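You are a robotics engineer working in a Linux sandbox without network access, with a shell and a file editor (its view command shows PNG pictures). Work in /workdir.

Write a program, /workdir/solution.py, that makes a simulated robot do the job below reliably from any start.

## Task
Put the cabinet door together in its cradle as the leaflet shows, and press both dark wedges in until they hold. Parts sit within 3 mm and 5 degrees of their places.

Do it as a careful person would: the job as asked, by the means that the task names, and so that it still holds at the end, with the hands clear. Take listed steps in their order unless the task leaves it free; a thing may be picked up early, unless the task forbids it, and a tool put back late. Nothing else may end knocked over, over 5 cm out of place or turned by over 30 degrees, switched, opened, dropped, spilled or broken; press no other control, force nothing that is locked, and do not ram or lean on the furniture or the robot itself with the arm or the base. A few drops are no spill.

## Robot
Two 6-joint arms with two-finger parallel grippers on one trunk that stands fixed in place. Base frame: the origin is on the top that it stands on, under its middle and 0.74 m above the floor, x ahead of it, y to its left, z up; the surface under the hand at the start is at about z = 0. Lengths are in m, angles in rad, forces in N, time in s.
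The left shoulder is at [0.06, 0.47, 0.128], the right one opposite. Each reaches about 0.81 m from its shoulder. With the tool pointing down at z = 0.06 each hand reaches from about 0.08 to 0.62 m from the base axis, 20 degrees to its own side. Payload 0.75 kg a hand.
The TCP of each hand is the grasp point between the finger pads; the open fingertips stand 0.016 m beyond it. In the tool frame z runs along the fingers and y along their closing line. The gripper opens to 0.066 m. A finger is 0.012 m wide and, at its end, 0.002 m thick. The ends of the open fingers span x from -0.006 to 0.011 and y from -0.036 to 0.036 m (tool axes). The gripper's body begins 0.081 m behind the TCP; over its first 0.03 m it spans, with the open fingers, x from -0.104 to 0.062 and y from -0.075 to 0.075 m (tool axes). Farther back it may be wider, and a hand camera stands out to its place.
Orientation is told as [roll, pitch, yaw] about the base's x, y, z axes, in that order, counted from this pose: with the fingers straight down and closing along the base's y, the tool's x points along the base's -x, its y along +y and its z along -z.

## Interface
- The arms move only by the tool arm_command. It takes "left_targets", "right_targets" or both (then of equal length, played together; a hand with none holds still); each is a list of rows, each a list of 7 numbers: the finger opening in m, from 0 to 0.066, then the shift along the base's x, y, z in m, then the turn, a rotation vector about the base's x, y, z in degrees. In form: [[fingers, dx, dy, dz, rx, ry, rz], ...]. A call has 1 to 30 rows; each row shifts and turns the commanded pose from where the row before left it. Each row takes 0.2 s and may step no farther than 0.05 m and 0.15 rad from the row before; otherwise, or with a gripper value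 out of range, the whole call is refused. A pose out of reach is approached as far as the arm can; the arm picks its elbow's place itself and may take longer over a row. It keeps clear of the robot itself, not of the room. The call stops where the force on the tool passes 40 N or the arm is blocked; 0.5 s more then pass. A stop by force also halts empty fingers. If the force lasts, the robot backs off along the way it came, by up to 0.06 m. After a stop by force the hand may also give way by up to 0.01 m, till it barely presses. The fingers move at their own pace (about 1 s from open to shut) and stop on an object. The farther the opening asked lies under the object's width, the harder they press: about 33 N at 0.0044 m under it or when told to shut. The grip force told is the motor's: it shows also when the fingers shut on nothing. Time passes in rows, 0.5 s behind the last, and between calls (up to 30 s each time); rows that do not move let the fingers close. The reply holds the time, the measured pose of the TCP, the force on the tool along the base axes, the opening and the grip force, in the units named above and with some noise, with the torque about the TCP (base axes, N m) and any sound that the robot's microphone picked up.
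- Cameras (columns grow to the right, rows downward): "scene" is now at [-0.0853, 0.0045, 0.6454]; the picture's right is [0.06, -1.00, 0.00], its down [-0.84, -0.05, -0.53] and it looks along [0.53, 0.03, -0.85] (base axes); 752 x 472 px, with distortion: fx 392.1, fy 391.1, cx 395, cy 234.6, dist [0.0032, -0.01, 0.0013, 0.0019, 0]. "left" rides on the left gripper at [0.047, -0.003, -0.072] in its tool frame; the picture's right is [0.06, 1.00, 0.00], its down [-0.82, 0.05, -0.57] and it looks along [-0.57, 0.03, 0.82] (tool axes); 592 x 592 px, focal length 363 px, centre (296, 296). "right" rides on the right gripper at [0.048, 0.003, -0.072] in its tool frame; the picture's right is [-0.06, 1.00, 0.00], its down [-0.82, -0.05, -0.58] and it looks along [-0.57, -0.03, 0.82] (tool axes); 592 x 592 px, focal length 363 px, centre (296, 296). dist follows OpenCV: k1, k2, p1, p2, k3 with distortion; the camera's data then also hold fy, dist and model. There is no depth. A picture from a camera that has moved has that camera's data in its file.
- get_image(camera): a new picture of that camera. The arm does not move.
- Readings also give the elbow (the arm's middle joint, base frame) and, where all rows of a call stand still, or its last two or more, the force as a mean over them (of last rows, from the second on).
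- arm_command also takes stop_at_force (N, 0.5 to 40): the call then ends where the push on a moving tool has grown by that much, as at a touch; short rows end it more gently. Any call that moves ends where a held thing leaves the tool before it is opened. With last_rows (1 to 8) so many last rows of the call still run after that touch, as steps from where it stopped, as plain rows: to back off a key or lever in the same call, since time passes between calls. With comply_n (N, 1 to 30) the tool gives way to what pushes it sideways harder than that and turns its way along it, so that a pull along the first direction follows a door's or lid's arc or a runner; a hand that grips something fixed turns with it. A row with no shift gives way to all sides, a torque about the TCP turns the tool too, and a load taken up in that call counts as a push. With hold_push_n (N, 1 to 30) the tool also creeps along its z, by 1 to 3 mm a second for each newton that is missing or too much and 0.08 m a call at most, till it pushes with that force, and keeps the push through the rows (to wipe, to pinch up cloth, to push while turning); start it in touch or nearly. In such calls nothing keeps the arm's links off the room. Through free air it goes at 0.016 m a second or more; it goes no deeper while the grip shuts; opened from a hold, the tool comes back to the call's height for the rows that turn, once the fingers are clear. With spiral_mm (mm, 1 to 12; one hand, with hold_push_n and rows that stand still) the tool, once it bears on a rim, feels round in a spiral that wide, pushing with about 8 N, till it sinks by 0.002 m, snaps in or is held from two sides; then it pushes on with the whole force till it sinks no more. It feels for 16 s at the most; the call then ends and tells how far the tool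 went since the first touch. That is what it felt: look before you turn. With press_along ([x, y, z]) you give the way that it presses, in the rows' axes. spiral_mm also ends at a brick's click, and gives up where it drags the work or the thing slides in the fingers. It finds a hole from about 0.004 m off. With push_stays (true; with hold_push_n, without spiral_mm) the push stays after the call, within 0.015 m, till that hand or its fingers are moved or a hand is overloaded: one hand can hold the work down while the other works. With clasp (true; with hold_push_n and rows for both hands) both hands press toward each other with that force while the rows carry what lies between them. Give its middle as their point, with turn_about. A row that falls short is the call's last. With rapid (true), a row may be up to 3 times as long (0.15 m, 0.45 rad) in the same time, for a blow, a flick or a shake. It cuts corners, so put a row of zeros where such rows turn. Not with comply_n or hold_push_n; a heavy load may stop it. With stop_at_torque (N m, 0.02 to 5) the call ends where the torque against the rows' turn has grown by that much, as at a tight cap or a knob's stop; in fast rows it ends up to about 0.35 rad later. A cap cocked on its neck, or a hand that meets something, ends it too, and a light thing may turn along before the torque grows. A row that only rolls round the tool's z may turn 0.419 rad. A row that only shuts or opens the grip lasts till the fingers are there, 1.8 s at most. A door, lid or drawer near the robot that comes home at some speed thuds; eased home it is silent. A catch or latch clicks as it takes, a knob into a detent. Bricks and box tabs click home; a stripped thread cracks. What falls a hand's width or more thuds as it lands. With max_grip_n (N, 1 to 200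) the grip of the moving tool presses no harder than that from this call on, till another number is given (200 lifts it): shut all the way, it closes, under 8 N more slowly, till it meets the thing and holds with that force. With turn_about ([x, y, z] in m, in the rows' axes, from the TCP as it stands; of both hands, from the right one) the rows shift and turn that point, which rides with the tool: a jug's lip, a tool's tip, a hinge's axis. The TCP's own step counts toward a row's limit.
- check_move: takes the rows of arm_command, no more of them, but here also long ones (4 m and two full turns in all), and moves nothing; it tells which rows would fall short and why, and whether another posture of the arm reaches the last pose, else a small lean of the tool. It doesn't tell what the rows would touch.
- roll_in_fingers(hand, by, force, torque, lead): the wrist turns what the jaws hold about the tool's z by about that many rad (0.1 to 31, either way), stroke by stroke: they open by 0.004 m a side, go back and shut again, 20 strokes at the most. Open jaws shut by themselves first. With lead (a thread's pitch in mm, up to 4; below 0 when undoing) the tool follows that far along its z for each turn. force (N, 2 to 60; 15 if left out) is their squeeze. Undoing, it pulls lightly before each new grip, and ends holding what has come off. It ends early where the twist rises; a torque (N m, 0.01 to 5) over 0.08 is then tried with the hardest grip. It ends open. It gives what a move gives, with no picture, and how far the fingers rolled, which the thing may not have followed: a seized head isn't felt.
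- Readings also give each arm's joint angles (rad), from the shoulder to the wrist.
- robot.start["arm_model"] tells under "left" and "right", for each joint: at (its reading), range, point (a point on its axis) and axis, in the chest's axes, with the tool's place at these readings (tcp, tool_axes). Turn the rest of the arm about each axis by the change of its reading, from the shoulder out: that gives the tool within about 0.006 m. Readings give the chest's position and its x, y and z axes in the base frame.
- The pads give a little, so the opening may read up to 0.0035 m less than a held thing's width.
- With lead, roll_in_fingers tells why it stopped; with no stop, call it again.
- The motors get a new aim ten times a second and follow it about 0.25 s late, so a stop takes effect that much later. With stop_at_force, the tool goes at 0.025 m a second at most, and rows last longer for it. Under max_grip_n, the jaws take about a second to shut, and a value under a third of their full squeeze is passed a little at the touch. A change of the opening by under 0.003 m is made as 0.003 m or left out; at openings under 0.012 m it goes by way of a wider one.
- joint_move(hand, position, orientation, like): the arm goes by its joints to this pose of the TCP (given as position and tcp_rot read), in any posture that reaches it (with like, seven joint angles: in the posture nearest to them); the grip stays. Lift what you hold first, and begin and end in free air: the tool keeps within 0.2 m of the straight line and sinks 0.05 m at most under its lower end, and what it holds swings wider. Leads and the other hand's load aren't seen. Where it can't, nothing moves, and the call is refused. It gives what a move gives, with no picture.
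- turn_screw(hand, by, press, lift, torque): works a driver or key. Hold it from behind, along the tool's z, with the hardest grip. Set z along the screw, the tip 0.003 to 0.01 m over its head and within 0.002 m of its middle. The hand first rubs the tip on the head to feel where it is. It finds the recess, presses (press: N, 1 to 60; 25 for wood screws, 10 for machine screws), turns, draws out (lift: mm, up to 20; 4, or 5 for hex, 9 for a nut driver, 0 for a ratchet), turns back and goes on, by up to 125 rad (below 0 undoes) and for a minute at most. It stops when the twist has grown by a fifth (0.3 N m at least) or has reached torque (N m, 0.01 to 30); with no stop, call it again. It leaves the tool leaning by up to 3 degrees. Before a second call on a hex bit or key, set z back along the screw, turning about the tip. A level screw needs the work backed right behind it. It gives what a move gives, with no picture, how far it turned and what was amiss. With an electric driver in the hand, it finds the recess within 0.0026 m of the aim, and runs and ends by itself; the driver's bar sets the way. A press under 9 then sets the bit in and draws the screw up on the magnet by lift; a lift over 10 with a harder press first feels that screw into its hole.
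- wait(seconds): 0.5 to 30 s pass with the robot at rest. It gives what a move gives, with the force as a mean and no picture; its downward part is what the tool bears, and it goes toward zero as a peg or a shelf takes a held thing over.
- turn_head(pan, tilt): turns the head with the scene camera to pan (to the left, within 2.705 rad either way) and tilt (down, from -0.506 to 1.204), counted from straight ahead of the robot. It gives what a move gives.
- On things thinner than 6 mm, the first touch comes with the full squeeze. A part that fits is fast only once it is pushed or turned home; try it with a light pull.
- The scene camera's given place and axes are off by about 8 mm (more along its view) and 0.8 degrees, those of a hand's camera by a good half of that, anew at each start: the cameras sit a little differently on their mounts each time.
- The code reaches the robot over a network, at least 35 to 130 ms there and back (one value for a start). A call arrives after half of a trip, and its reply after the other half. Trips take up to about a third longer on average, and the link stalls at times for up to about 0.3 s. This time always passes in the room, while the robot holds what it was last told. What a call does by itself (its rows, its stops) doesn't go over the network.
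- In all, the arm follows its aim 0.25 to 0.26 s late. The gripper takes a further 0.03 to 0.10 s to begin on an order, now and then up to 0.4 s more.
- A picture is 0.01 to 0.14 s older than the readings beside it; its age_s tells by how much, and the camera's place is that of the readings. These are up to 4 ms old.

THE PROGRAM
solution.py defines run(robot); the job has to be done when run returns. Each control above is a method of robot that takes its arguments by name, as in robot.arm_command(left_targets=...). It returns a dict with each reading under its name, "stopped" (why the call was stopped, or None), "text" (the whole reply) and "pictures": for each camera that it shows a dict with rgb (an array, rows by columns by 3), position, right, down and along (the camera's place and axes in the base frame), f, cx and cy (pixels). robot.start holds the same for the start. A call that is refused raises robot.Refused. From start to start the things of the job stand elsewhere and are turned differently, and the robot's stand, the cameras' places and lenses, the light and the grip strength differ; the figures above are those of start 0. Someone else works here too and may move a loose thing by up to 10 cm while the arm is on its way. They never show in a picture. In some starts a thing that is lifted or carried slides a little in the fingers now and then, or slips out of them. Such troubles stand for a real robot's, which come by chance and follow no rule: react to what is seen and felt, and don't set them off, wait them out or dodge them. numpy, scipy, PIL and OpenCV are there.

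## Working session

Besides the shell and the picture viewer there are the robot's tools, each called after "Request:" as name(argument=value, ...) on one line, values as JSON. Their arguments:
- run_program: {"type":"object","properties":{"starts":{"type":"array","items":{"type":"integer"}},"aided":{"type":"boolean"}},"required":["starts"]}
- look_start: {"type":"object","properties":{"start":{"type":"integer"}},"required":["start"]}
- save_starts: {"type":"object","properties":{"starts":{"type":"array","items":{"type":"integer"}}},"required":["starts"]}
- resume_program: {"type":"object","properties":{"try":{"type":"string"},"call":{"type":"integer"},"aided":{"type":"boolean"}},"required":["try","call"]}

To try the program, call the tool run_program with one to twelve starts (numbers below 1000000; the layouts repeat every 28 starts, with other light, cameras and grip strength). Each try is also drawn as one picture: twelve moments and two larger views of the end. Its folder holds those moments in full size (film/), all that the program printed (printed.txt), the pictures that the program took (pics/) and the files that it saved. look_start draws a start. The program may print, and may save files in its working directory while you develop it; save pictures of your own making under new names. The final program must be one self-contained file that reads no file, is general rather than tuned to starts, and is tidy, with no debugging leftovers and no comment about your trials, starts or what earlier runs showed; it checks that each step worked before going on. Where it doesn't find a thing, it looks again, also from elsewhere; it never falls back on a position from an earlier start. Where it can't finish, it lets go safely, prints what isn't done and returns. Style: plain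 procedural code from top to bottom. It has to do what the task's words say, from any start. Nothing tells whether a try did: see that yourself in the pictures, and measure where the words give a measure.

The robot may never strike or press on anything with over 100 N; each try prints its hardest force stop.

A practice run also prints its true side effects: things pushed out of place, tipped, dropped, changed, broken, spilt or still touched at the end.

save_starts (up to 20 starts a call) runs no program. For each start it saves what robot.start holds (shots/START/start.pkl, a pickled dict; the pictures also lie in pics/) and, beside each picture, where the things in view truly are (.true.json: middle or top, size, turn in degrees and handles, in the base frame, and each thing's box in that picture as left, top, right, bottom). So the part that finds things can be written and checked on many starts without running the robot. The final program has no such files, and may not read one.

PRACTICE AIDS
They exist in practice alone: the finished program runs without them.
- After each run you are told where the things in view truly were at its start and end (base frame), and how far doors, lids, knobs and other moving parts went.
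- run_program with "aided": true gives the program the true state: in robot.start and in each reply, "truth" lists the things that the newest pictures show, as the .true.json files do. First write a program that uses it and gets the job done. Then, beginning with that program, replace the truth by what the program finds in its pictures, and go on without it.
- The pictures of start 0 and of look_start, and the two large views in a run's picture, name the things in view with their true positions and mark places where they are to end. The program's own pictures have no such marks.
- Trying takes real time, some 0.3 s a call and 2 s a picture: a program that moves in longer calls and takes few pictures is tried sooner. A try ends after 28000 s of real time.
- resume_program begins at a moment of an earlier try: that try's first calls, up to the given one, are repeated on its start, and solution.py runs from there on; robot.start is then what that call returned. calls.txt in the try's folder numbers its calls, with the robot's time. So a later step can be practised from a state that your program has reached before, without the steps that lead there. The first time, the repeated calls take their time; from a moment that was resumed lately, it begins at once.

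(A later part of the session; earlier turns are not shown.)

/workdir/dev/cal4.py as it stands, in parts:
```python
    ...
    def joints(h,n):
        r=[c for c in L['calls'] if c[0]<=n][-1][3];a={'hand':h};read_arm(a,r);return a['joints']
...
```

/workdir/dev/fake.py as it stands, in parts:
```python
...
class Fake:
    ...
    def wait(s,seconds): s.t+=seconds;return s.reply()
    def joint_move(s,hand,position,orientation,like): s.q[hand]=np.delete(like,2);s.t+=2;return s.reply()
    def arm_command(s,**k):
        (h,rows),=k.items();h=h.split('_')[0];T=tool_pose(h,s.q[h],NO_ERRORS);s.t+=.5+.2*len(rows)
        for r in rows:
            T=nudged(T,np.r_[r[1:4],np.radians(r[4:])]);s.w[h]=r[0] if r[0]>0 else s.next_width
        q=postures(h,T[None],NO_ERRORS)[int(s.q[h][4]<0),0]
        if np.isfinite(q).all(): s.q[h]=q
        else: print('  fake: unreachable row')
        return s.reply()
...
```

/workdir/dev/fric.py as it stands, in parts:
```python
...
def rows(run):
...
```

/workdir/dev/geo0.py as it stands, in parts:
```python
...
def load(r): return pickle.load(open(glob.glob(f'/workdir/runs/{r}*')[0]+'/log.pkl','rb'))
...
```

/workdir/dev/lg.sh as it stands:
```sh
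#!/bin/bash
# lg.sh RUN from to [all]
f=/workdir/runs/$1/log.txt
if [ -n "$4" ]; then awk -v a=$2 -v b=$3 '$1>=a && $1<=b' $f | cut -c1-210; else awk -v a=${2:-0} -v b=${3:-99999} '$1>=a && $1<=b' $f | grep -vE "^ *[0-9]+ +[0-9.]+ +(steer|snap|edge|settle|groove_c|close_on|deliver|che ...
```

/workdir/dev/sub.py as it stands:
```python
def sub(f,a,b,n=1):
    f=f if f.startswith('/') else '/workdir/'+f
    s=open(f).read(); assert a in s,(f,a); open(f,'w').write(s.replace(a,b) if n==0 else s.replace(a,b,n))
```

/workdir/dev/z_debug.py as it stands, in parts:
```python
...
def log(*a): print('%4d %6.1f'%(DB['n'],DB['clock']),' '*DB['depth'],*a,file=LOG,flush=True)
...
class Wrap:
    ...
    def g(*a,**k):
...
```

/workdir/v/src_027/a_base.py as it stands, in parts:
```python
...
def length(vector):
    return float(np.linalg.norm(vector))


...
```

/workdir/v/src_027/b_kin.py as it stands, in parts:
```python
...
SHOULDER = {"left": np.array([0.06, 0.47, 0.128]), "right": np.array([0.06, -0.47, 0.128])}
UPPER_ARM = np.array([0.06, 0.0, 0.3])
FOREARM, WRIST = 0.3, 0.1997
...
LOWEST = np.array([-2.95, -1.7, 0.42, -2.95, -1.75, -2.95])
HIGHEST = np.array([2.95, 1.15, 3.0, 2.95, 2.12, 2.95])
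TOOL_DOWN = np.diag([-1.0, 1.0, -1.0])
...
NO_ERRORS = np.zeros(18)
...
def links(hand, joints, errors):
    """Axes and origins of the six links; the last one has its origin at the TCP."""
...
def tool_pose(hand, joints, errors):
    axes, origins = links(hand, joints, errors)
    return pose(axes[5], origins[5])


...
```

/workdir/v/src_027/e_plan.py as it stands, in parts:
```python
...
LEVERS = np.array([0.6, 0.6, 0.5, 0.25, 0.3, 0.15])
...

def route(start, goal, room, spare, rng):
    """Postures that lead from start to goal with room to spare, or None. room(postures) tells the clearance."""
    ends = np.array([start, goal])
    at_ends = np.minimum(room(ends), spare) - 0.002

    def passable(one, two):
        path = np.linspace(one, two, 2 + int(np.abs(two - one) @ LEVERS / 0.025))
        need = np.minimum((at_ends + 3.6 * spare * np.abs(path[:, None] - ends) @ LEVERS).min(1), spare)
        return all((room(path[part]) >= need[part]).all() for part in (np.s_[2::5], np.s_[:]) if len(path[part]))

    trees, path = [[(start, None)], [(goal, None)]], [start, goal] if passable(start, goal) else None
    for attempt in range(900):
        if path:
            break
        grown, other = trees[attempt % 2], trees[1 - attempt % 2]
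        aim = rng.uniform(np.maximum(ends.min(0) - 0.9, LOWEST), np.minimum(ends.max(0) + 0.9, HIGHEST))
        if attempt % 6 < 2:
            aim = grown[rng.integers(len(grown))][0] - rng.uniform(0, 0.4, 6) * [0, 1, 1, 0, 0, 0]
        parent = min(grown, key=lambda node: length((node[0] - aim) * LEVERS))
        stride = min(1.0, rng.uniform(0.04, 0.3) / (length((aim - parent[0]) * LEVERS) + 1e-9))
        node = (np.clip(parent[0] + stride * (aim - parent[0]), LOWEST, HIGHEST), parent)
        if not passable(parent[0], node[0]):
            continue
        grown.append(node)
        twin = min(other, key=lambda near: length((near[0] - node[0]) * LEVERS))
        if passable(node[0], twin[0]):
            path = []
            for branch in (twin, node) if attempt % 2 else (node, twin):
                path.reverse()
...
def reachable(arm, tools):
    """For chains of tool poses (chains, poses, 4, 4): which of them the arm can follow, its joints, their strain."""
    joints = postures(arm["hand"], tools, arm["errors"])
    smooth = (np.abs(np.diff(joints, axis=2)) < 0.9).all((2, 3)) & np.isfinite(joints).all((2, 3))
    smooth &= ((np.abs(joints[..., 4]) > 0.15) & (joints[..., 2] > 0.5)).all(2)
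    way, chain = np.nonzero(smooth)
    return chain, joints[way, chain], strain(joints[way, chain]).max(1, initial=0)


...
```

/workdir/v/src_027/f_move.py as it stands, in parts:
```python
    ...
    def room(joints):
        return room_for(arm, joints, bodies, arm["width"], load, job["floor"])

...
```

```bash
cd /workdir; export OMP_NUM_THREADS=1 OPENBLAS_NUM_THREADS=1; cat > dev/t1.py <<'E'
exec(open('/workdir/dev/lib.py').read())
import collections
tot=0;rows=[]
for d in sorted(glob.glob('/workdir/runs/02[2-7]_*')):
    try: L=pickle.load(open(d+'/log.pkl','rb'))
    except Exception as e: continue
    C=L['calls']
    for i,(n,k,a,rep,aims) in enumerate(C):
        if k=='joint_move':
            tot+=1
            q=np.delete(a['like'],2);g=np.delete(rep[a['hand']+'_joint angles'],2)
            p=np.delete(C[i-1][3][a['hand']+'_joint angles'],2) if i else q
            nxt=C[i+1][1] if i+1<len(C) else ''
            rows.append((d[-12:],n,q[2],g[2],p[2],np.abs(q-g).max(),nxt))
print(tot)
for lim in (.5,.6,.7,.8,.9): print(lim,collections.Counter(r[6] for r in rows if r[2]<lim and '154' not in r[0]))
for r in rows:
    if r[5]>.08 and '154' not in r[0]: print(r[0],r[1],np.round(r[2:6],2))
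E
python3 dev/t1.py
```

```text
17165
0.5 Counter({'joint_move': 16, 'arm_command': 1})
0.6 Counter({'joint_move': 48, 'arm_command': 7, 'wait': 1})
0.7 Counter({'joint_move': 82, 'arm_command': 59, 'wait': 28})
0.8 Counter({'joint_move': 151, 'wait': 127, 'arm_command': 108})
0.9 Counter({'joint_move': 293, 'wait': 281, 'arm_command': 175})
022_start108 195 [1.61 1.64 1.75 0.1 ]
022_start111 604 [1.78 1.98 1.98 0.49]
/022_start99 772 [1.6  1.68 2.23 0.23]
023_start117 192 [1.74 1.74 1.59 0.13]
023_start117 200 [1.7  1.7  1.63 0.27]
023_start118 1406 [2.3  2.3  2.12 0.17]
023_start123 137 [1.69 1.7  1.68 0.12]
023_start123 671 [1.72 1.72 1.64 0.09]
023_start123 682 [1.37 1.39 1.56 0.1 ]
023_start123 689 [1.31 1.33 1.33 0.31]
023_start123 690 [1.22 1.31 1.33 0.16]
023_start123 691 [1.49 1.46 1.31 0.21]
023_start123 692 [1.35 1.37 1.46 0.13]
023_start123 693 [1.25 1.27 1.37 0.21]
023_start123 697 [2.33 2.27 1.85 0.13]
023_start124 231 [1.88 1.88 1.88 0.08]
023_start124 310 [1.55 1.57 1.69 0.1 ]
023_start125 1051 [2.11 2.12 2.12 0.1 ]
023_start126 239 [1.82 1.83 1.68 0.1 ]
023_start128 170 [1.99 2.   1.89 0.13]
024_start119 877 [1.1  1.09 1.17 3.13]
025_start130 173 [1.34 1.4  1.44 0.4 ]
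025_start130 209 [0.99 0.68 1.35 1.56]
025_start130 257 [2.02 2.04 2.1  0.09]
025_start130 1121 [1.73 2.02 2.38 0.29]
025_start132 231 [1.8  1.8  1.64 0.15]
025_start133 872 [2.26 2.27 2.3  0.16]
025_start134 84 [1.73 1.73 1.7  0.08]
025_start134 241 [0.73 0.73 0.86 3.13]
025_start135 87 [2.23 2.24 2.2  0.14]
025_start135 97 [2.13 2.13 2.13 0.09]
025_start137 485 [1.64 1.66 1.75 0.09]
025_start137 924 [1.91 2.   2.38 0.5 ]
025_start139 276 [2.03 2.05 2.06 0.15]
025_start141 286 [1.9  1.92 1.99 0.21]
025_start141 1377 [2.45 2.42 2.42 0.11]
026_start143 606 [1.86 1.86 1.77 0.08]
026_start145 446 [1.55 1.53 1.53 0.94]
026_start145 609 [0.52 0.95 1.14 0.52]
026_start146 892 [2.33 2.35 2.46 0.14]
026_start148 183 [1.3  1.32 1.45 0.11]
026_start150 1125 [1.44 1.44 1.38 0.08]
026_start151 158 [1.48 1.51 1.72 0.12]
026_start153 316 [1.76 1.76 1.49 0.09]
027_start155 282 [1.43 1.44 1.47 0.15]
027_start155 499 [2.12 2.12 1.85 0.09]
027_start155 813 [1.05 1.08 1.34 0.15]
027_start157 233 [2.08 2.1  2.28 0.15]
027_start159 692 [1.15 0.95 0.95 1.12]
027_start160 127 [1.68 1.73 1.78 0.34]
027_start162 133 [1.71 1.71 1.51 0.11]
027_start162 1058 [2.16 2.16 1.97 0.1 ]
027_start165 169 [2.1  2.13 2.17 0.17]
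```

```bash
cd /workdir; export OMP_NUM_THREADS=1 OPENBLAS_NUM_THREADS=1; cat > dev/jm.py <<'E'
exec(open('/workdir/dev/lib.py').read())
for arg in sys.argv[1:]:
    r,a0,b0=arg.split(',');print(r)
    L=pickle.load(open('/workdir/runs/%s/log.pkl'%r,'rb'))
    for n,k,a,rep,aims in L['calls']:
        if int(a0)<=n<=int(b0):
            h=a.get('hand') or ('left' if 'left_targets' in a else 'right')
            print(n,k[:5],h[0],'%.1f'%rep['clock'],aims[h][0].round(2),'got',np.delete(rep[h+'_joint angles'],2).round(2),np.round(rep[h+'_position'],3),np.round(rep[h+'_contact_force']),(rep['stopped'] or '')[:40])
E
python3 dev/jm.py 024_start119,875,879 025_start134,239,243 025_start130,207,211 026_start145,444,448 026_start145,607,611 027_start159,688,694 022_start111,602,606; dev/lg.sh 027_start159 660 720
```

```text
024_start119
876 joint l 1078.0 [ 0.86 -0.3   1.16 -0.39  1.12 -0.51] got [ 0.86 -0.28  1.17 -0.39  1.13 -0.52] [0.357 0.228 0.548] [ 0.  0. -2.] 
877 joint l 1083.1 [ 0.07 -0.97  1.1  -0.12  1.17 -0.41] got [-3.06 -0.31  1.09  3.    2.08 -0.52] [0.078 0.493 0.698] [-1.  1.  1.] 
878 joint l 1085.1 [-2.04 -0.41  1.26  2.01  2.01 -0.35] got [-2.04 -0.4   1.25  2.01  2.02 -0.35] [0.184 0.586 0.625] [-1.  1.  2.] 
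879 joint l 1087.0 [-1.02 -0.51  1.42  1.01  1.96 -0.17] got [-1.03 -0.5   1.43  1.01  1.96 -0.18] [0.269 0.514 0.476] [0. 1. 3.] 
025_start134
239 joint l 291.9 [ 1.66  0.64  0.96 -1.12  0.94 -0.88] got [ 1.66  0.68  0.98 -1.12  0.94 -0.88] [ 0.148 -0.185  0.22 ] [-0.  0. -2.] 
240 joint l 293.6 [ 1.67 -0.13  0.85 -1.08  1.04 -0.76] got [ 1.67 -0.12  0.86 -1.09  1.04 -0.76] [0.175 0.101 0.674] [ 1. -0. -2.] 
241 joint l 297.9 [ 1.68 -0.91  0.73 -1.04  1.14 -0.65] got [-1.46 -0.    0.73 -0.91 -1.44  2.03] [0.236 0.636 0.752] [ 0. -2. -3.] 
242 joint l 299.9 [-0.97 -0.21  1.01 -0.6  -0.33  1.35] got [-0.98 -0.2   1.02 -0.61 -0.34  1.36] [0.27  0.715 0.807] [1. 2. 2.] 
243 joint l 302.0 [-0.49 -0.41  1.3  -0.3   0.78  0.68] got [-0.49 -0.4   1.31 -0.3   0.78  0.66] [0.367 0.681 0.595] [1. 1. 3.] 
025_start130
208 joint l 254.1 [ 1.24  0.2   1.35  0.26  0.95 -0.02] got [ 1.25  0.24  1.35  0.24  0.95 -0.01] [ 0.193 -0.057  0.241] [ 2. -4.  0.] 
209 joint l 256.1 [ 1.37  0.15  0.99  0.2   0.88 -2.04] got [ 1.3   0.49  0.68  0.13  1.51 -0.48] [ 0.186 -0.074  0.302] [ 1. -5.  3.] stopped (left hand): the held thing left
210 joint l 257.6 [ 0.65 -0.07  1.13  0.06  1.7  -0.24] got [ 0.65 -0.04  1.13  0.07  1.7  -0.25] [0.354 0.229 0.383] [ 2. -2.  3.] 
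211 joint l 259.1 [ 0.   -0.61  1.59  0.    1.9   0.  ] got [ 0.01 -0.59  1.59  0.    1.9  -0.01] [0.242 0.468 0.38 ] [ 2. -0.  2.] 
026_start145
444 arm_c r 472.4 [0.92 0.28 1.03 0.26 1.49 2.53] got [0.92 0.29 1.03 0.26 1.49 2.54] [ 0.32  -0.044  0.29 ] [-3. -4. -3.] 
445 wait r 473.5 [0.92 0.28 1.03 0.26 1.49 2.53] got [0.92 0.29 1.03 0.26 1.5  2.54] [ 0.32  -0.044  0.29 ] [-1. -3. -1.] 
446 joint l 474.2 [ 0.99 -0.2   1.55 -0.57  1.29 -1.89] got [ 1.48  0.01  1.53 -0.86  0.98 -2.83] [0.227 0.006 0.328] [ 0. -0.  0.] stopped (right hand): the held thing lef
447 joint l 475.7 [ 0.99 -0.2   1.55 -0.57  1.29 -1.89] got [ 0.99 -0.18  1.55 -0.57  1.29 -1.9 ] [0.358 0.204 0.35 ] [ 2. -2.  1.] 
448 joint l 477.1 [ 0.49 -0.41  1.57 -0.29  1.59 -0.94] got [ 0.5  -0.39  1.57 -0.29  1.59 -0.95] [0.34  0.382 0.364] [ 2. -2.  2.] 
026_start145
609 joint r 643.2 [ 0.99  0.42  0.52  0.26  1.54 -0.51] got [ 0.63  0.56  0.95  0.46  1.35 -1.03] [ 0.463 -0.067  0.197] [ 2. -2. -1.] stopped (right hand): the held thing lef
610 joint r 644.6 [ 0.32 -0.03  1.27  0.23  1.62 -0.51] got [ 0.32 -0.01  1.27  0.23  1.62 -0.52] [ 0.418 -0.303  0.334] [2. 2. 2.] 
611 joint r 646.0 [ 0.   -0.61  1.59  0.    1.9   0.  ] got [ 0.   -0.6   1.59  0.    1.9  -0.01] [ 0.241 -0.47   0.379] [ 1. -1.  1.] 
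027_start159
690 arm_c r 771.0 [ 1.3   0.62  0.98 -0.03  1.71 -0.14] got [ 1.3   0.65  1.01 -0.03  1.7  -0.14] [ 0.195 -0.005  0.106] [-0.  1. -4.] 
691 joint r 771.9 [ 1.3   0.52  0.94 -0.03  1.71 -0.14] got [ 1.3   0.56  0.95 -0.03  1.71 -0.14] [0.197 0.004 0.168] [-0.  1. -1.] 
692 joint r 772.6 [ 1.52  0.25  1.15 -0.57  1.66  0.99] got [ 1.3   0.56  0.95 -0.03  1.71 -0.14] [0.198 0.004 0.169] [1. 2. 1.] stopped (right hand): the held thing lef
693 joint r 774.1 [ 0.65 -0.03  1.27 -0.02  1.8  -0.07] got [ 0.65 -0.01  1.26 -0.02  1.8  -0.07] [ 0.347 -0.255  0.322] [2. 2. 2.] 
694 joint r 775.6 [ 0.   -0.61  1.59  0.    1.9   0.  ] got [ 0.01 -0.59  1.59 -0.    1.9  -0.  ] [ 0.242 -0.469  0.38 ] [ 1. -0.  2.] 
022_start111
603 joint r 697.5 [ 0.98 -0.49  1.96  0.09  1.2  -0.85] got [ 0.97 -0.47  1.98  0.09  1.2  -0.85] [ 0.215 -0.212  0.261] [ 0. -1. -2.] 
604 joint r 698.3 [ 0.49 -0.54  1.78  0.05  1.55 -0.43] got [ 0.97 -0.47  1.98  0.09  1.2  -0.85] [ 0.215 -0.212  0.262] [-0.  0.  1.] stopped (right hand): the held thing lef
605 joint r 699.7 [ 0.49 -0.55  1.78  0.05  1.55 -0.43] got [ 0.49 -0.53  1.8   0.04  1.55 -0.44] [ 0.275 -0.344  0.318] [ 0.  0. -2.] 
606 joint r 701.1 [ 0.   -0.61  1.59  0.    1.9   0.  ] got [ 0.   -0.6   1.61  0.    1.89 -0.01] [ 0.24  -0.469  0.374] [ 0.  1. -2.] 
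667 take_one ['upper stile']
667 pick upper stile right clx ap[-0.  -0.3 -1. ] pin[0 0 0] cost 0.0
675 refit upper stile 1 674:s0.87 w0.79 n28 675:s0.74 w0.60 n71 moved [-0.4 0.2 0.1|0.2 0.1 0.1] [210.81 -14.9   22.26]
685 -> width 0.0197
689 refit upper stile 1 688:s0.91 w0.75 n44 689:s0.80 w0.54 n41 moved [-0.0 0.7 -0.0|-0.0 -0.2 -0.2] [210.55 -17.16  82.81]
692 STOPPED joint_move stopped (right hand): the held thing left the tool; the commanded pose is now the measured one
692 TROUBLE the upper stile slipped out of the hand
710 recall upper stile
710 -> False
710 find 
710 find upper stile
710 -> score 1.19 s0.89 w0.71 n160 [209.79  -5.12  21.7 ]
710 -> None
712 take_one ['upper stile']
712 pick upper stile right clx ap[-0.  -0.3 -1. ] pin[0 0 8] cost 0.0
720 refit upper stile 1 719:s0.87 w0.80 n27 720:s0.82 w0.65 n74 moved [-0.1 0.2 -0.1|0.1 0.1 0.1] [209.72  -4.88  21.64]
```

```bash
cd /workdir; cp solution.py v/solution_027.py; cat src/a_base.py src/b_kin.py > solution.py; cat >> solution.py <<'E'

def run(robot):
    np.set_printoptions(precision=2,suppress=True,linewidth=200)
    h='right';S={}
    def got(r,tag):
        S['q']=np.delete(r[h+'_joint angles'],2);print(tag,S['q'],np.round(r[h+'_position'],3),r['stopped'])
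    def jm(q,tag='jm'):
        q=np.array(q,float);tool=tool_pose(h,q,NO_ERRORS);axes=tool[:3,:3]@TOOL_DOWN
        ang=np.arctan2([axes[2,1],-axes[2,0],axes[1,0]],[axes[2,2],length(axes[:2,0]),axes[0,0]])
        try: r=robot.joint_move(hand=h,position=tool[:3,3].tolist(),orientation=ang.tolist(),like=np.insert(q,2,0).tolist())
        except robot.Refused as e: print('refused',q,e);return
        got(r,tag+' '+str(q))
    def rows(d,n,tag):
        got(robot.arm_command(right_targets=[[.066,*(np.array(d)/n).tolist(),0,0,0]]*n),tag)
    def out():
        a,o=links(h,S['q'],NO_ERRORS);w=o[3]-SHOULDER[h];return w/length(w)
    jm([0.5,-0.3,1.3,1.2,1.7,0.8])
    for k in range(5):
        jm([0.965,0.144,1.014,2.462,1.797,1.112]);jm([0.863,-0.05,0.465,2.625,1.925,1.323]);jm([1.122,-0.155,0.635,1.58,1.768,0.045])
        if S['q'][2]>.2: print('no flip');jm([0.863,-0.05,0.35,2.625,1.925,1.323]);jm([1.122,-0.155,0.5,1.58,1.768,0.045])
        if S['q'][2]>.2: print('no flip');continue
        for far in (.02,.05,.1):
            u=out();rows(u*far,4,'out %.2f'%far);rows(-u*(far+.04),8,'back')
            if S['q'][2]>.25: break
        jm([0.9,-0.2,1.3,1.6,1.7,0.5])
E
sed -n 1,200p src/a_base.py | grep -n "def length" 
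```

```text
63:def length(vector):
```

Request:
run_program(starts=[154], aided=true)

```text
start 154: the program ran to its end; ended at 44 s after 26 calls; force stops 0; side effects: none; picture: runs/028_start154/film.png
truly, at the start (base frame, m): upper stile middle [0.207, -0.11, 0.023], turned -79.0 degrees; end rail middle [0.517, 0.148, 0.01], turned -95.0 degrees; middle rail middle [0.224, 0.3, 0.01], turned -89.0 degrees; end rail middle [0.402, 0.004, 0.01], turned -15.0 degrees; raised panel middle [0.334, -0.4, 0.074], turned -90.0 degrees; raised panel middle [0.398, -0.4, 0.074], turned -90.0 degrees; dark wedge middle [0.25, -0.358, 0.028], turned -90.0 degrees; dark wedge middle [0.25, -0.402, 0.028], turned -90.0 degrees
truly, at the end (base frame, m): upper stile middle [0.207, -0.11, 0.023], turned -79.0 degrees; end rail middle [0.517, 0.148, 0.01], turned -95.0 degrees; middle rail middle [0.224, 0.3, 0.01], turned -89.0 degrees; end rail middle [0.402, 0.004, 0.01], turned -15.0 degrees; raised panel middle [0.334, -0.4, 0.074], turned -90.0 degrees; raised panel middle [0.398, -0.4, 0.074], turned -90.0 degrees; dark wedge middle [0.25, -0.358, 0.028], turned -90.0 degrees; dark wedge middle [0.25, -0.402, 0.028], turned -90.0 degrees
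 1.11] [ 0.12 -0.17  0.65] None
jm [ 0.86 -0.05  0.47  2.62  1.93  1.32] [ 0.87 -0.05  0.49  2.62  1.93  1.31] [-0.01 -0.41  0.71] None
jm [ 1.12 -0.15  0.64  1.58  1.77  0.04] [ 1.11 -0.14  0.62  1.58  1.78  0.06] [-0.06 -0.26  0.66] None
no flip
jm [ 0.86 -0.05  0.35  2.62  1.93  1.32] [ 0.87 -0.03  0.32  2.62  1.92  1.33] [-0.04 -0.44  0.7 ] None
jm [ 1.12 -0.15  0.5   1.58  1.77  0.04] [ 1.11 -0.15  0.5   1.58  1.78  0.06] [-0.07 -0.29  0.68] None
no flip
refused [0.96 0.14 1.01 2.46 1.8  1.11] it found no way there; nothing moved
jm [ 0.86 -0.05  0.47  2.62  1.93  1.32] [ 0.87 -0.04  0.46  2.62  1.93  1.32] [-0.02 -0.42  0.71] None
jm [ 1.12 -0.15  0.64  1.58  1.77  0.04] [ 1.12 -0.14  0.62  1.58  1.78  0.06] [-0.06 -0.26  0.66] None
no flip
jm [ 0.86 -0.05  0.35  2.62  1.93  1.32] [ 0.87 -0.05  0.36  2.62  1.93  1.31] [-0.04 -0.44  0.7 ] None
jm [ 1.12 -0.15  0.5   1.58  1.77  0.04] [ 1.12 -0.15  0.5   1.58  1.77  0.05] [-0.07 -0.29  0.68] None
no flip
refused [0.96 0.14 1.01 2.46 1.8  1.11] it found no way there; nothing moved
jm [ 0.86 -0.05  0.47  2.62  1.93  1.32] [ 0.87 -0.04  0.45  2.62  1.92  1.32] [-0.02 -0.42  0.71] None
jm [ 1.12 -0.15  0.64  1.58  1.77  0.04] [ 1.12 -0.14  0.63  1.58  1.78  0.05] [-0.06 -0.26  0.66] None
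no flip
jm [ 0.86 -0.05  0.35  2.62  1.93  1.32] [ 0.87 -0.05  0.36  2.62  1.93  1.31] [-0.04 -0.44  0.7 ] None
jm [ 1.12 -0.15  0.5   1.58  1.77  0.04] [ 1.11 -0.14  0.49  1.58  1.78  0.06] [-0.07 -0.29  0.68] None
no flip
refused [0.96 0.14 1.01 2.46 1.8  1.11] it found no way there; nothing moved
jm [ 0.86 -0.05  0.47  2.62  1.93  1.32] [ 0.87 -0.04  0.46  2.62  1.93  1.32] [-0.02 -0.41  0.71] None
jm [ 1.12 -0.15  0.64  1.58  1.77  0.04] [ 1.11 -0.15  0.64  1.58  1.77  0.04] [-0.06 -0.26  0.66] None
no flip
jm [ 0.86 -0.05  0.35  2.62  1.93  1.32] [ 0.87 -0.04  0.34  2.62  1.93  1.32] [-0.04 -0.44  0.7 ] None
jm [ 1.12 -0.15  0.5   1.58  1.77  0.04] [ 1.12 -0.15  0.51  1.58  1.77  0.05] [-0.07 -0.29  0.68] None
no flip
refused [0.96 0.14 1.01 2.46 1.8  1.11] it found no way there; nothing moved
jm [ 0.86 -0.05  0.47  2.62  1.93  1.32] [ 0.86 -0.05  0.48  2.62  1.93  1.31] [-0.02 -0.41  0.71] None
jm [ 1.12 -0.15  0.64  1.58  1.77  0.04] [ 1.12 -0.14  0.64  1.58  1.77  0.05] [-0.06 -0.26  0.66] None
no flip
jm [ 0.86 -0.05  0.35  2.62  1.93  1.32] [ 0.87 -0.04  0.34  2.62  1.93  1.32] [-0.04 -0.44  0.7 ] None
jm [ 1.12 -0.15  0.5   1.58  1.77  0.04] [ 1.11 -0.14  0.49  1.58  1.78  0.05] [-0.07 -0.29  0.68] None
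no flip
```

```bash
cd /workdir; python3 - <<'E'
s=open('solution.py').read()
i=s.index("    jm([0.5,-0.3,1.3")
s=s[:i].replace("[[.066,","[[0.0,")+'''    got(robot.wait(seconds=.5),'start')
    for far in (.02,.04,.08):
        u=out();rows(u*far,4,'out %.2f'%far);rows(-u*(far+.04),8,'back')
        if S['q'][2]>.25: break
    jm([1.37,-0.27,1.0,0.53,1.6,-1.2])
'''
open('solution.py','w').write(s)
E
```

```text
(no output)
```

Request:
resume_program(try="027_start154", call=778)

```text
start 154: the program ran to its end; ended at 972 s after 4 calls; force stops 1, the hardest at 50 N; side effects: none; picture: runs/029_start154/film.png
truly, at the start (base frame, m): upper stile middle [0.207, -0.11, 0.023], turned -79.0 degrees; end rail middle [0.517, 0.148, 0.01], turned -95.0 degrees; middle rail middle [0.224, 0.3, 0.01], turned -89.0 degrees; end rail middle [0.402, 0.004, 0.01], turned -15.0 degrees; raised panel middle [0.334, -0.4, 0.074], turned -90.0 degrees; raised panel middle [0.398, -0.4, 0.074], turned -90.0 degrees; dark wedge middle [0.25, -0.358, 0.028], turned -90.0 degrees; dark wedge middle [0.25, -0.402, 0.028], turned -90.0 degrees
truly, at the end (base frame, m): upper stile middle [0.195, -0.113, 0.023], turned -75.0 degrees; end rail middle [0.315, -0.222, 0.118], turned 90.0 degrees; middle rail middle [0.301, -0.06, 0.067], turned -89.0 degrees; end rail middle [0.315, 0.081, 0.118], turned -90.0 degrees; raised panel middle [0.316, -0.139, 0.136], turned 89.0 degrees; raised panel middle [0.317, 0.003, 0.141], turned -89.0 degrees; dark wedge middle [0.25, -0.358, 0.028], turned -90.0 degrees; dark wedge middle [0.25, -0.402, 0.028], turned -90.0 degrees
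start [ 1.36 -0.26  0.81  0.54  1.63 -1.23] [ 0.02 -0.17  0.59] None
out 0.02 [ 1.36 -0.14  0.56  0.54  1.74 -1.17] [ 0.02 -0.17  0.61] None
back [ 1.37 -0.43  1.16  0.53  1.47 -1.31] [ 0.01 -0.19  0.55] None
jm [ 1.37 -0.27  1.    0.53  1.6  -1.2 ] [ 1.37 -0.27  1.02  0.53  1.59 -1.21] [ 0.02 -0.15  0.53] None
```

```bash
cd /workdir; python3 - <<'E'
s=open('solution.py').read()
i=s.index("    got(robot.wait(seconds=.5),'start')")
s=s[:i].replace("[[0.0,","[[0.066,")+'''    rng=np.random.default_rng(1);flips=0
    jm([0.5,-0.3,1.3,1.2,1.7,0.8])
    for k in range(14):
        jm([0.9,-0.1,0.9,1.6,1.7,0.5],'home')
        u=out();rows(u*.05,2,'provoke')
        w=rng.normal(size=3);w*=8/length(w)
        got(robot.arm_command(right_targets=[[.066,0,0,0,*w.tolist()]]*2+[[.066,0,0,0,*(-w).tolist()]]*2+[[.066,*(-u*.04).tolist(),0,0,0]]*2),'in')
        if S['q'][2]>.2: continue
        flips+=1
        for far in (.02,.04,.08):
            u=out();rows(u*far,4,'  OUT %.2f'%far);rows(-u*(far+.04),8,'  BACK')
            if S['q'][2]>.25: break
    print('flips',flips)
'''
open('solution.py','w').write(s)
E
```

```text
(no output)
```

Request:
run_program(starts=[154], aided=true)

```text
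start 154: the program ran to its end; ended at 57 s after 43 calls; force stops 0; side effects: none; picture: runs/030_start154/film.png
truly, at the start (base frame, m): upper stile middle [0.207, -0.11, 0.023], turned -79.0 degrees; end rail middle [0.517, 0.148, 0.01], turned -95.0 degrees; middle rail middle [0.224, 0.3, 0.01], turned -89.0 degrees; end rail middle [0.402, 0.004, 0.01], turned -15.0 degrees; raised panel middle [0.334, -0.4, 0.074], turned -90.0 degrees; raised panel middle [0.398, -0.4, 0.074], turned -90.0 degrees; dark wedge middle [0.25, -0.358, 0.028], turned -90.0 degrees; dark wedge middle [0.25, -0.402, 0.028], turned -90.0 degrees
truly, at the end (base frame, m): upper stile middle [0.207, -0.11, 0.023], turned -79.0 degrees; end rail middle [0.517, 0.148, 0.01], turned -95.0 degrees; middle rail middle [0.224, 0.3, 0.01], turned -89.0 degrees; end rail middle [0.402, 0.004, 0.01], turned -15.0 degrees; raised panel middle [0.334, -0.4, 0.074], turned -90.0 degrees; raised panel middle [0.398, -0.4, 0.074], turned -90.0 degrees; dark wedge middle [0.25, -0.358, 0.028], turned -90.0 degrees; dark wedge middle [0.25, -0.402, 0.028], turned -90.0 degrees
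0.9 -0.1  0.9  1.6  1.7  0.5] [ 0.91 -0.1   0.91  1.59  1.71  0.5 ] [ 0.04 -0.17  0.62] None
provoke [0.9  0.23 0.25 1.63 1.69 0.83] [ 0.06 -0.15  0.66] None
in [0.9  0.26 0.23 1.69 1.7  0.8 ] [ 0.06 -0.16  0.66] None
home [ 0.9 -0.1  0.9  1.6  1.7  0.5] [ 0.9  -0.08  0.9   1.6   1.7   0.51] [ 0.05 -0.17  0.62] None
provoke [0.9  0.21 0.3  1.63 1.69 0.81] [ 0.06 -0.15  0.66] None
in [0.9  0.21 0.29 1.62 1.69 0.81] [ 0.06 -0.15  0.66] None
home [ 0.9 -0.1  0.9  1.6  1.7  0.5] [ 0.9  -0.08  0.89  1.6   1.71  0.51] [ 0.05 -0.17  0.62] None
provoke [0.9  0.23 0.26 1.64 1.69 0.82] [ 0.06 -0.15  0.66] None
in [ 0.9  -0.25  1.22  1.57  1.7   0.34] [ 0.03 -0.18  0.59] None
home [ 0.9 -0.1  0.9  1.6  1.7  0.5] [ 0.9  -0.1   0.92  1.59  1.7   0.49] [ 0.05 -0.17  0.62] None
provoke [0.9  0.21 0.3  1.63 1.69 0.81] [ 0.06 -0.15  0.66] None
in [0.9  0.22 0.27 1.63 1.69 0.82] [ 0.06 -0.15  0.66] None
home [ 0.9 -0.1  0.9  1.6  1.7  0.5] [ 0.9  -0.08  0.89  1.6   1.71  0.51] [ 0.05 -0.17  0.62] None
provoke [0.9  0.23 0.25 1.63 1.69 0.83] [ 0.06 -0.15  0.66] None
in [ 0.91 -0.26  1.25  1.57  1.7   0.33] [ 0.03 -0.18  0.58] None
home [ 0.9 -0.1  0.9  1.6  1.7  0.5] [ 0.9  -0.1   0.92  1.59  1.71  0.49] [ 0.04 -0.17  0.62] None
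provoke [0.9  0.23 0.25 1.64 1.69 0.83] [ 0.06 -0.16  0.66] None
in [0.9  0.24 0.24 1.64 1.69 0.83] [ 0.06 -0.16  0.66] None
home [ 0.9 -0.1  0.9  1.6  1.7  0.5] [ 0.9  -0.08  0.89  1.6   1.7   0.51] [ 0.05 -0.17  0.62] None
provoke [0.9  0.22 0.28 1.64 1.69 0.81] [ 0.06 -0.16  0.66] None
in [0.9  0.23 0.26 1.64 1.7  0.84] [ 0.06 -0.16  0.66] None
home [ 0.9 -0.1  0.9  1.6  1.7  0.5] [ 0.9  -0.08  0.89  1.59  1.7   0.51] [ 0.05 -0.17  0.62] None
provoke [0.9  0.22 0.28 1.64 1.69 0.82] [ 0.06 -0.16  0.66] None
in [ 0.9  -0.25  1.23  1.57  1.7   0.34] [ 0.04 -0.18  0.59] None
home [ 0.9 -0.1  0.9  1.6  1.7  0.5] [ 0.9  -0.09  0.91  1.59  1.71  0.5 ] [ 0.05 -0.17  0.62] None
provoke [0.9  0.22 0.27 1.63 1.69 0.82] [ 0.06 -0.16  0.66] None
in [ 0.91 -0.26  1.23  1.57  1.7   0.33] [ 0.03 -0.18  0.59] None
home [ 0.9 -0.1  0.9  1.6  1.7  0.5] [ 0.9  -0.1   0.92  1.59  1.71  0.49] [ 0.04 -0.17  0.62] None
provoke [0.9  0.22 0.27 1.64 1.69 0.82] [ 0.06 -0.16  0.66] None
in [0.9  0.22 0.27 1.64 1.69 0.82] [ 0.06 -0.16  0.66] None
home [ 0.9 -0.1  0.9  1.6  1.7  0.5] [ 0.9  -0.08  0.89  1.6   1.7   0.5 ] [ 0.05 -0.17  0.62] None
provoke [0.9  0.21 0.3  1.63 1.69 0.8 ] [ 0.06 -0.16  0.66] None
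in [0.9  0.23 0.26 1.63 1.69 0.83] [ 0.06 -0.16  0.66] None
flips 0
```

```bash
cd /workdir; python3 - <<'E'
s=open('solution.py').read()
i=s.index("    rng=np.random.default_rng(1)")
s=s[:i]+'''    jm([0.5,-0.3,1.3,1.2,1.7,0.8]);jm([0.9,-0.1,0.9,1.6,1.7,0.5],'home')
    for k in range(6):
        jm([0.9,0.2,0.3,1.6,1.7,0.5],'a');jm([0.9,0.3,0.045,1.6,1.7,0.5],'b')
        jm([1.1,-0.15,0.9,1.0,1.7,-0.5],'c')
        if S['q'][2]>.2:
            u=out();got(robot.arm_command(right_targets=[[.066,*(u*.07).tolist(),0,0,0],[.066,0,0,0,0,0,0],[.066,*(-u*.12).tolist(),0,0,0]],rapid=True),'rapid')
        if S['q'][2]>.2: continue
        for far in (.02,.04,.08):
            u=out();rows(u*far,4,'  OUT %.2f'%far);rows(-u*(far+.04),8,'  BACK')
            if S['q'][2]>.25: break
'''
open('solution.py','w').write(s)
E
```

```text
(no output)
```

Request:
run_program(starts=[154], aided=true)

```text
start 154: the program ran to its end; ended at 34 s after 26 calls; force stops 0; side effects: none; picture: runs/031_start154/film.png
truly, at the start (base frame, m): upper stile middle [0.207, -0.11, 0.023], turned -79.0 degrees; end rail middle [0.517, 0.148, 0.01], turned -95.0 degrees; middle rail middle [0.224, 0.3, 0.01], turned -89.0 degrees; end rail middle [0.402, 0.004, 0.01], turned -15.0 degrees; raised panel middle [0.334, -0.4, 0.074], turned -90.0 degrees; raised panel middle [0.398, -0.4, 0.074], turned -90.0 degrees; dark wedge middle [0.25, -0.358, 0.028], turned -90.0 degrees; dark wedge middle [0.25, -0.402, 0.028], turned -90.0 degrees
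truly, at the end (base frame, m): upper stile middle [0.207, -0.11, 0.023], turned -79.0 degrees; end rail middle [0.517, 0.148, 0.01], turned -95.0 degrees; middle rail middle [0.224, 0.3, 0.01], turned -89.0 degrees; end rail middle [0.402, 0.004, 0.01], turned -15.0 degrees; raised panel middle [0.334, -0.4, 0.074], turned -90.0 degrees; raised panel middle [0.398, -0.4, 0.074], turned -90.0 degrees; dark wedge middle [0.25, -0.358, 0.028], turned -90.0 degrees; dark wedge middle [0.25, -0.402, 0.028], turned -90.0 degrees
jm [ 0.5 -0.3  1.3  1.2  1.7  0.8] [ 0.49 -0.29  1.31  1.19  1.71  0.79] [ 0.19 -0.19  0.51] None
home [ 0.9 -0.1  0.9  1.6  1.7  0.5] [ 0.9  -0.09  0.91  1.59  1.71  0.51] [ 0.05 -0.17  0.62] None
a [0.9 0.2 0.3 1.6 1.7 0.5] [0.9  0.23 0.27 1.6  1.71 0.52] [ 0.06 -0.15  0.65] None
b [0.9  0.3  0.04 1.6  1.7  0.5 ] [0.9  0.17 0.34 1.58 1.71 0.36] [ 0.06 -0.16  0.65] None
c [ 1.1  -0.15  0.9   1.    1.7  -0.5 ] [ 1.09 -0.13  0.9   1.    1.7  -0.49] [ 0.04 -0.14  0.56] None
rapid [ 1.09  0.18  0.25  1.06  1.87 -0.22] [ 0.05 -0.13  0.59] None
a [0.9 0.2 0.3 1.6 1.7 0.5] [0.91 0.21 0.31 1.59 1.71 0.49] [ 0.06 -0.15  0.65] None
b [0.9  0.3  0.04 1.6  1.7  0.5 ] [0.9  0.18 0.32 1.58 1.71 0.37] [ 0.06 -0.16  0.65] None
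c [ 1.1  -0.15  0.9   1.    1.7  -0.5 ] [ 1.09 -0.13  0.9   1.    1.7  -0.5 ] [ 0.04 -0.14  0.56] None
rapid [ 1.1   0.17  0.27  1.05  1.87 -0.23] [ 0.05 -0.13  0.59] None
a [0.9 0.2 0.3 1.6 1.7 0.5] [0.91 0.21 0.3  1.59 1.71 0.49] [ 0.06 -0.15  0.65] None
b [0.9  0.3  0.04 1.6  1.7  0.5 ] [0.91 0.18 0.34 1.58 1.71 0.36] [ 0.06 -0.15  0.65] None
c [ 1.1  -0.15  0.9   1.    1.7  -0.5 ] [ 1.09 -0.13  0.9   1.    1.7  -0.49] [ 0.04 -0.14  0.56] None
rapid [ 1.09  0.18  0.26  1.06  1.87 -0.22] [ 0.05 -0.13  0.59] None
a [0.9 0.2 0.3 1.6 1.7 0.5] [0.9  0.22 0.29 1.59 1.71 0.49] [ 0.06 -0.15  0.65] None
b [0.9  0.3  0.04 1.6  1.7  0.5 ] [0.9  0.17 0.34 1.58 1.71 0.36] [ 0.05 -0.16  0.65] None
c [ 1.1  -0.15  0.9   1.    1.7  -0.5 ] [ 1.09 -0.13  0.9   1.    1.7  -0.5 ] [ 0.04 -0.14  0.56] None
rapid [ 1.09  0.17  0.27  1.06  1.87 -0.22] [ 0.05 -0.13  0.59] None
a [0.9 0.2 0.3 1.6 1.7 0.5] [0.91 0.22 0.3  1.59 1.71 0.49] [ 0.06 -0.15  0.65] None
b [0.9  0.3  0.04 1.6  1.7  0.5 ] [0.9  0.17 0.35 1.58 1.71 0.35] [ 0.05 -0.16  0.65] None
c [ 1.1  -0.15  0.9   1.    1.7  -0.5 ] [ 1.09 -0.13  0.9   1.    1.7  -0.5 ] [ 0.04 -0.14  0.56] None
rapid [ 1.1   0.14  0.33  1.05  1.85 -0.25] [ 0.05 -0.13  0.59] None
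a [0.9 0.2 0.3 1.6 1.7 0.5] [0.9  0.2  0.31 1.59 1.71 0.49] [ 0.06 -0.15  0.65] None
b [0.9  0.3  0.04 1.6  1.7  0.5 ] [0.9  0.17 0.34 1.58 1.71 0.36] [ 0.06 -0.16  0.65] None
c [ 1.1  -0.15  0.9   1.    1.7  -0.5 ] [ 1.09 -0.13  0.89  1.    1.7  -0.49] [ 0.04 -0.14  0.56] None
rapid [ 1.1   0.15  0.3   1.05  1.86 -0.24] [ 0.05 -0.13  0.59] None
```

```bash
cd /workdir; export OMP_NUM_THREADS=1 OPENBLAS_NUM_THREADS=1; cat dev/sub.py; python3 - <<'E'
exec(open('/workdir/dev/sub.py').read())
sub('e_plan','''    at_ends = np.minimum(room(ends), spare) - 0.002

    def passable(one, two):
        path = np.linspace(one, two, 2 + int(np.abs(two - one) @ LEVERS / 0.025))
''','''    at_ends = np.minimum(room(ends), spare) - 0.002
    lowest = np.maximum(LOWEST, [-np.pi, -np.pi, 0.75, -np.pi, -np.pi, -np.pi])       # the elbow stays well bent

    def passable(one, two):
        path = np.linspace(one, two, 2 + int(np.abs(two - one) @ LEVERS / 0.025))
        if outreach(path).min() < min(0.08, outreach(ends).min()):
            return False
''')
sub('e_plan','np.maximum(ends.min(0) - 0.9, LOWEST)','np.maximum(ends.min(0) - 0.9, lowest)')
sub('e_plan','node = (np.clip(parent[0] + stride * (aim - parent[0]), LOWEST, HIGHEST), parent)','node = (np.clip(parent[0] + stride * (aim - parent[0]), np.minimum(lowest, parent[0]), HIGHEST), parent)')
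sub('e_plan','''def route(start''','''def outreach(joints):
    """How far the wrist is ahead of the waist's axis. Near that axis the robot may choose to swing the waist round."""
    return (UPPER_ARM[0] * np.cos(joints[..., 1]) + UPPER_ARM[2] * np.sin(joints[..., 1])
            + FOREARM * np.sin(joints[..., 1] + joints[..., 2]))


def route(start''')
sub('e_plan','& (joints[..., 2] > 0.5)).all(2)','& (joints[..., 2] > 0.6) & (outreach(joints) > 0.08)).all(2)')
E
grep -n "TROUBLE\|STOPPED" runs/027_start159/log.txt
```

```text
def sub(f,a,b,n=1):
    f=f if f.startswith('/') else '/workdir/'+f
    s=open(f).read(); assert a in s,(f,a); open(f,'w').write(s.replace(a,b) if n==0 else s.replace(a,b,n))
79:  90  132.4  TROUBLE test drop
476: 527  596.9  TROUBLE the panel has turned too far in the hand
627: 692  772.6   STOPPED joint_move stopped (right hand): the held thing left the tool; the commanded pose is now the measured one
628: 692  772.6  TROUBLE the upper stile slipped out of the hand
735: 814  905.9  TROUBLE test drop
855: 951 1056.0     STOPPED arm_command stopped in row 1 (right hand): the force on the tool passed its limit at 48 N (the readings are from after the stop); the commanded pose is now the measured one
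856: 951 1056.0  TROUBLE a move was stopped: stopped in row 1 (right hand): the force on the tool passed its limit at 48 N (the readings are from after the stop); the commanded pose is now the measured oneTraceback (most recent call last):
  File "<stdin>", line 2, in <module>
  File "<string>", line 3, in sub
FileNotFoundError: [Errno 2] No such file or directory: '/workdir/e_plan'
```

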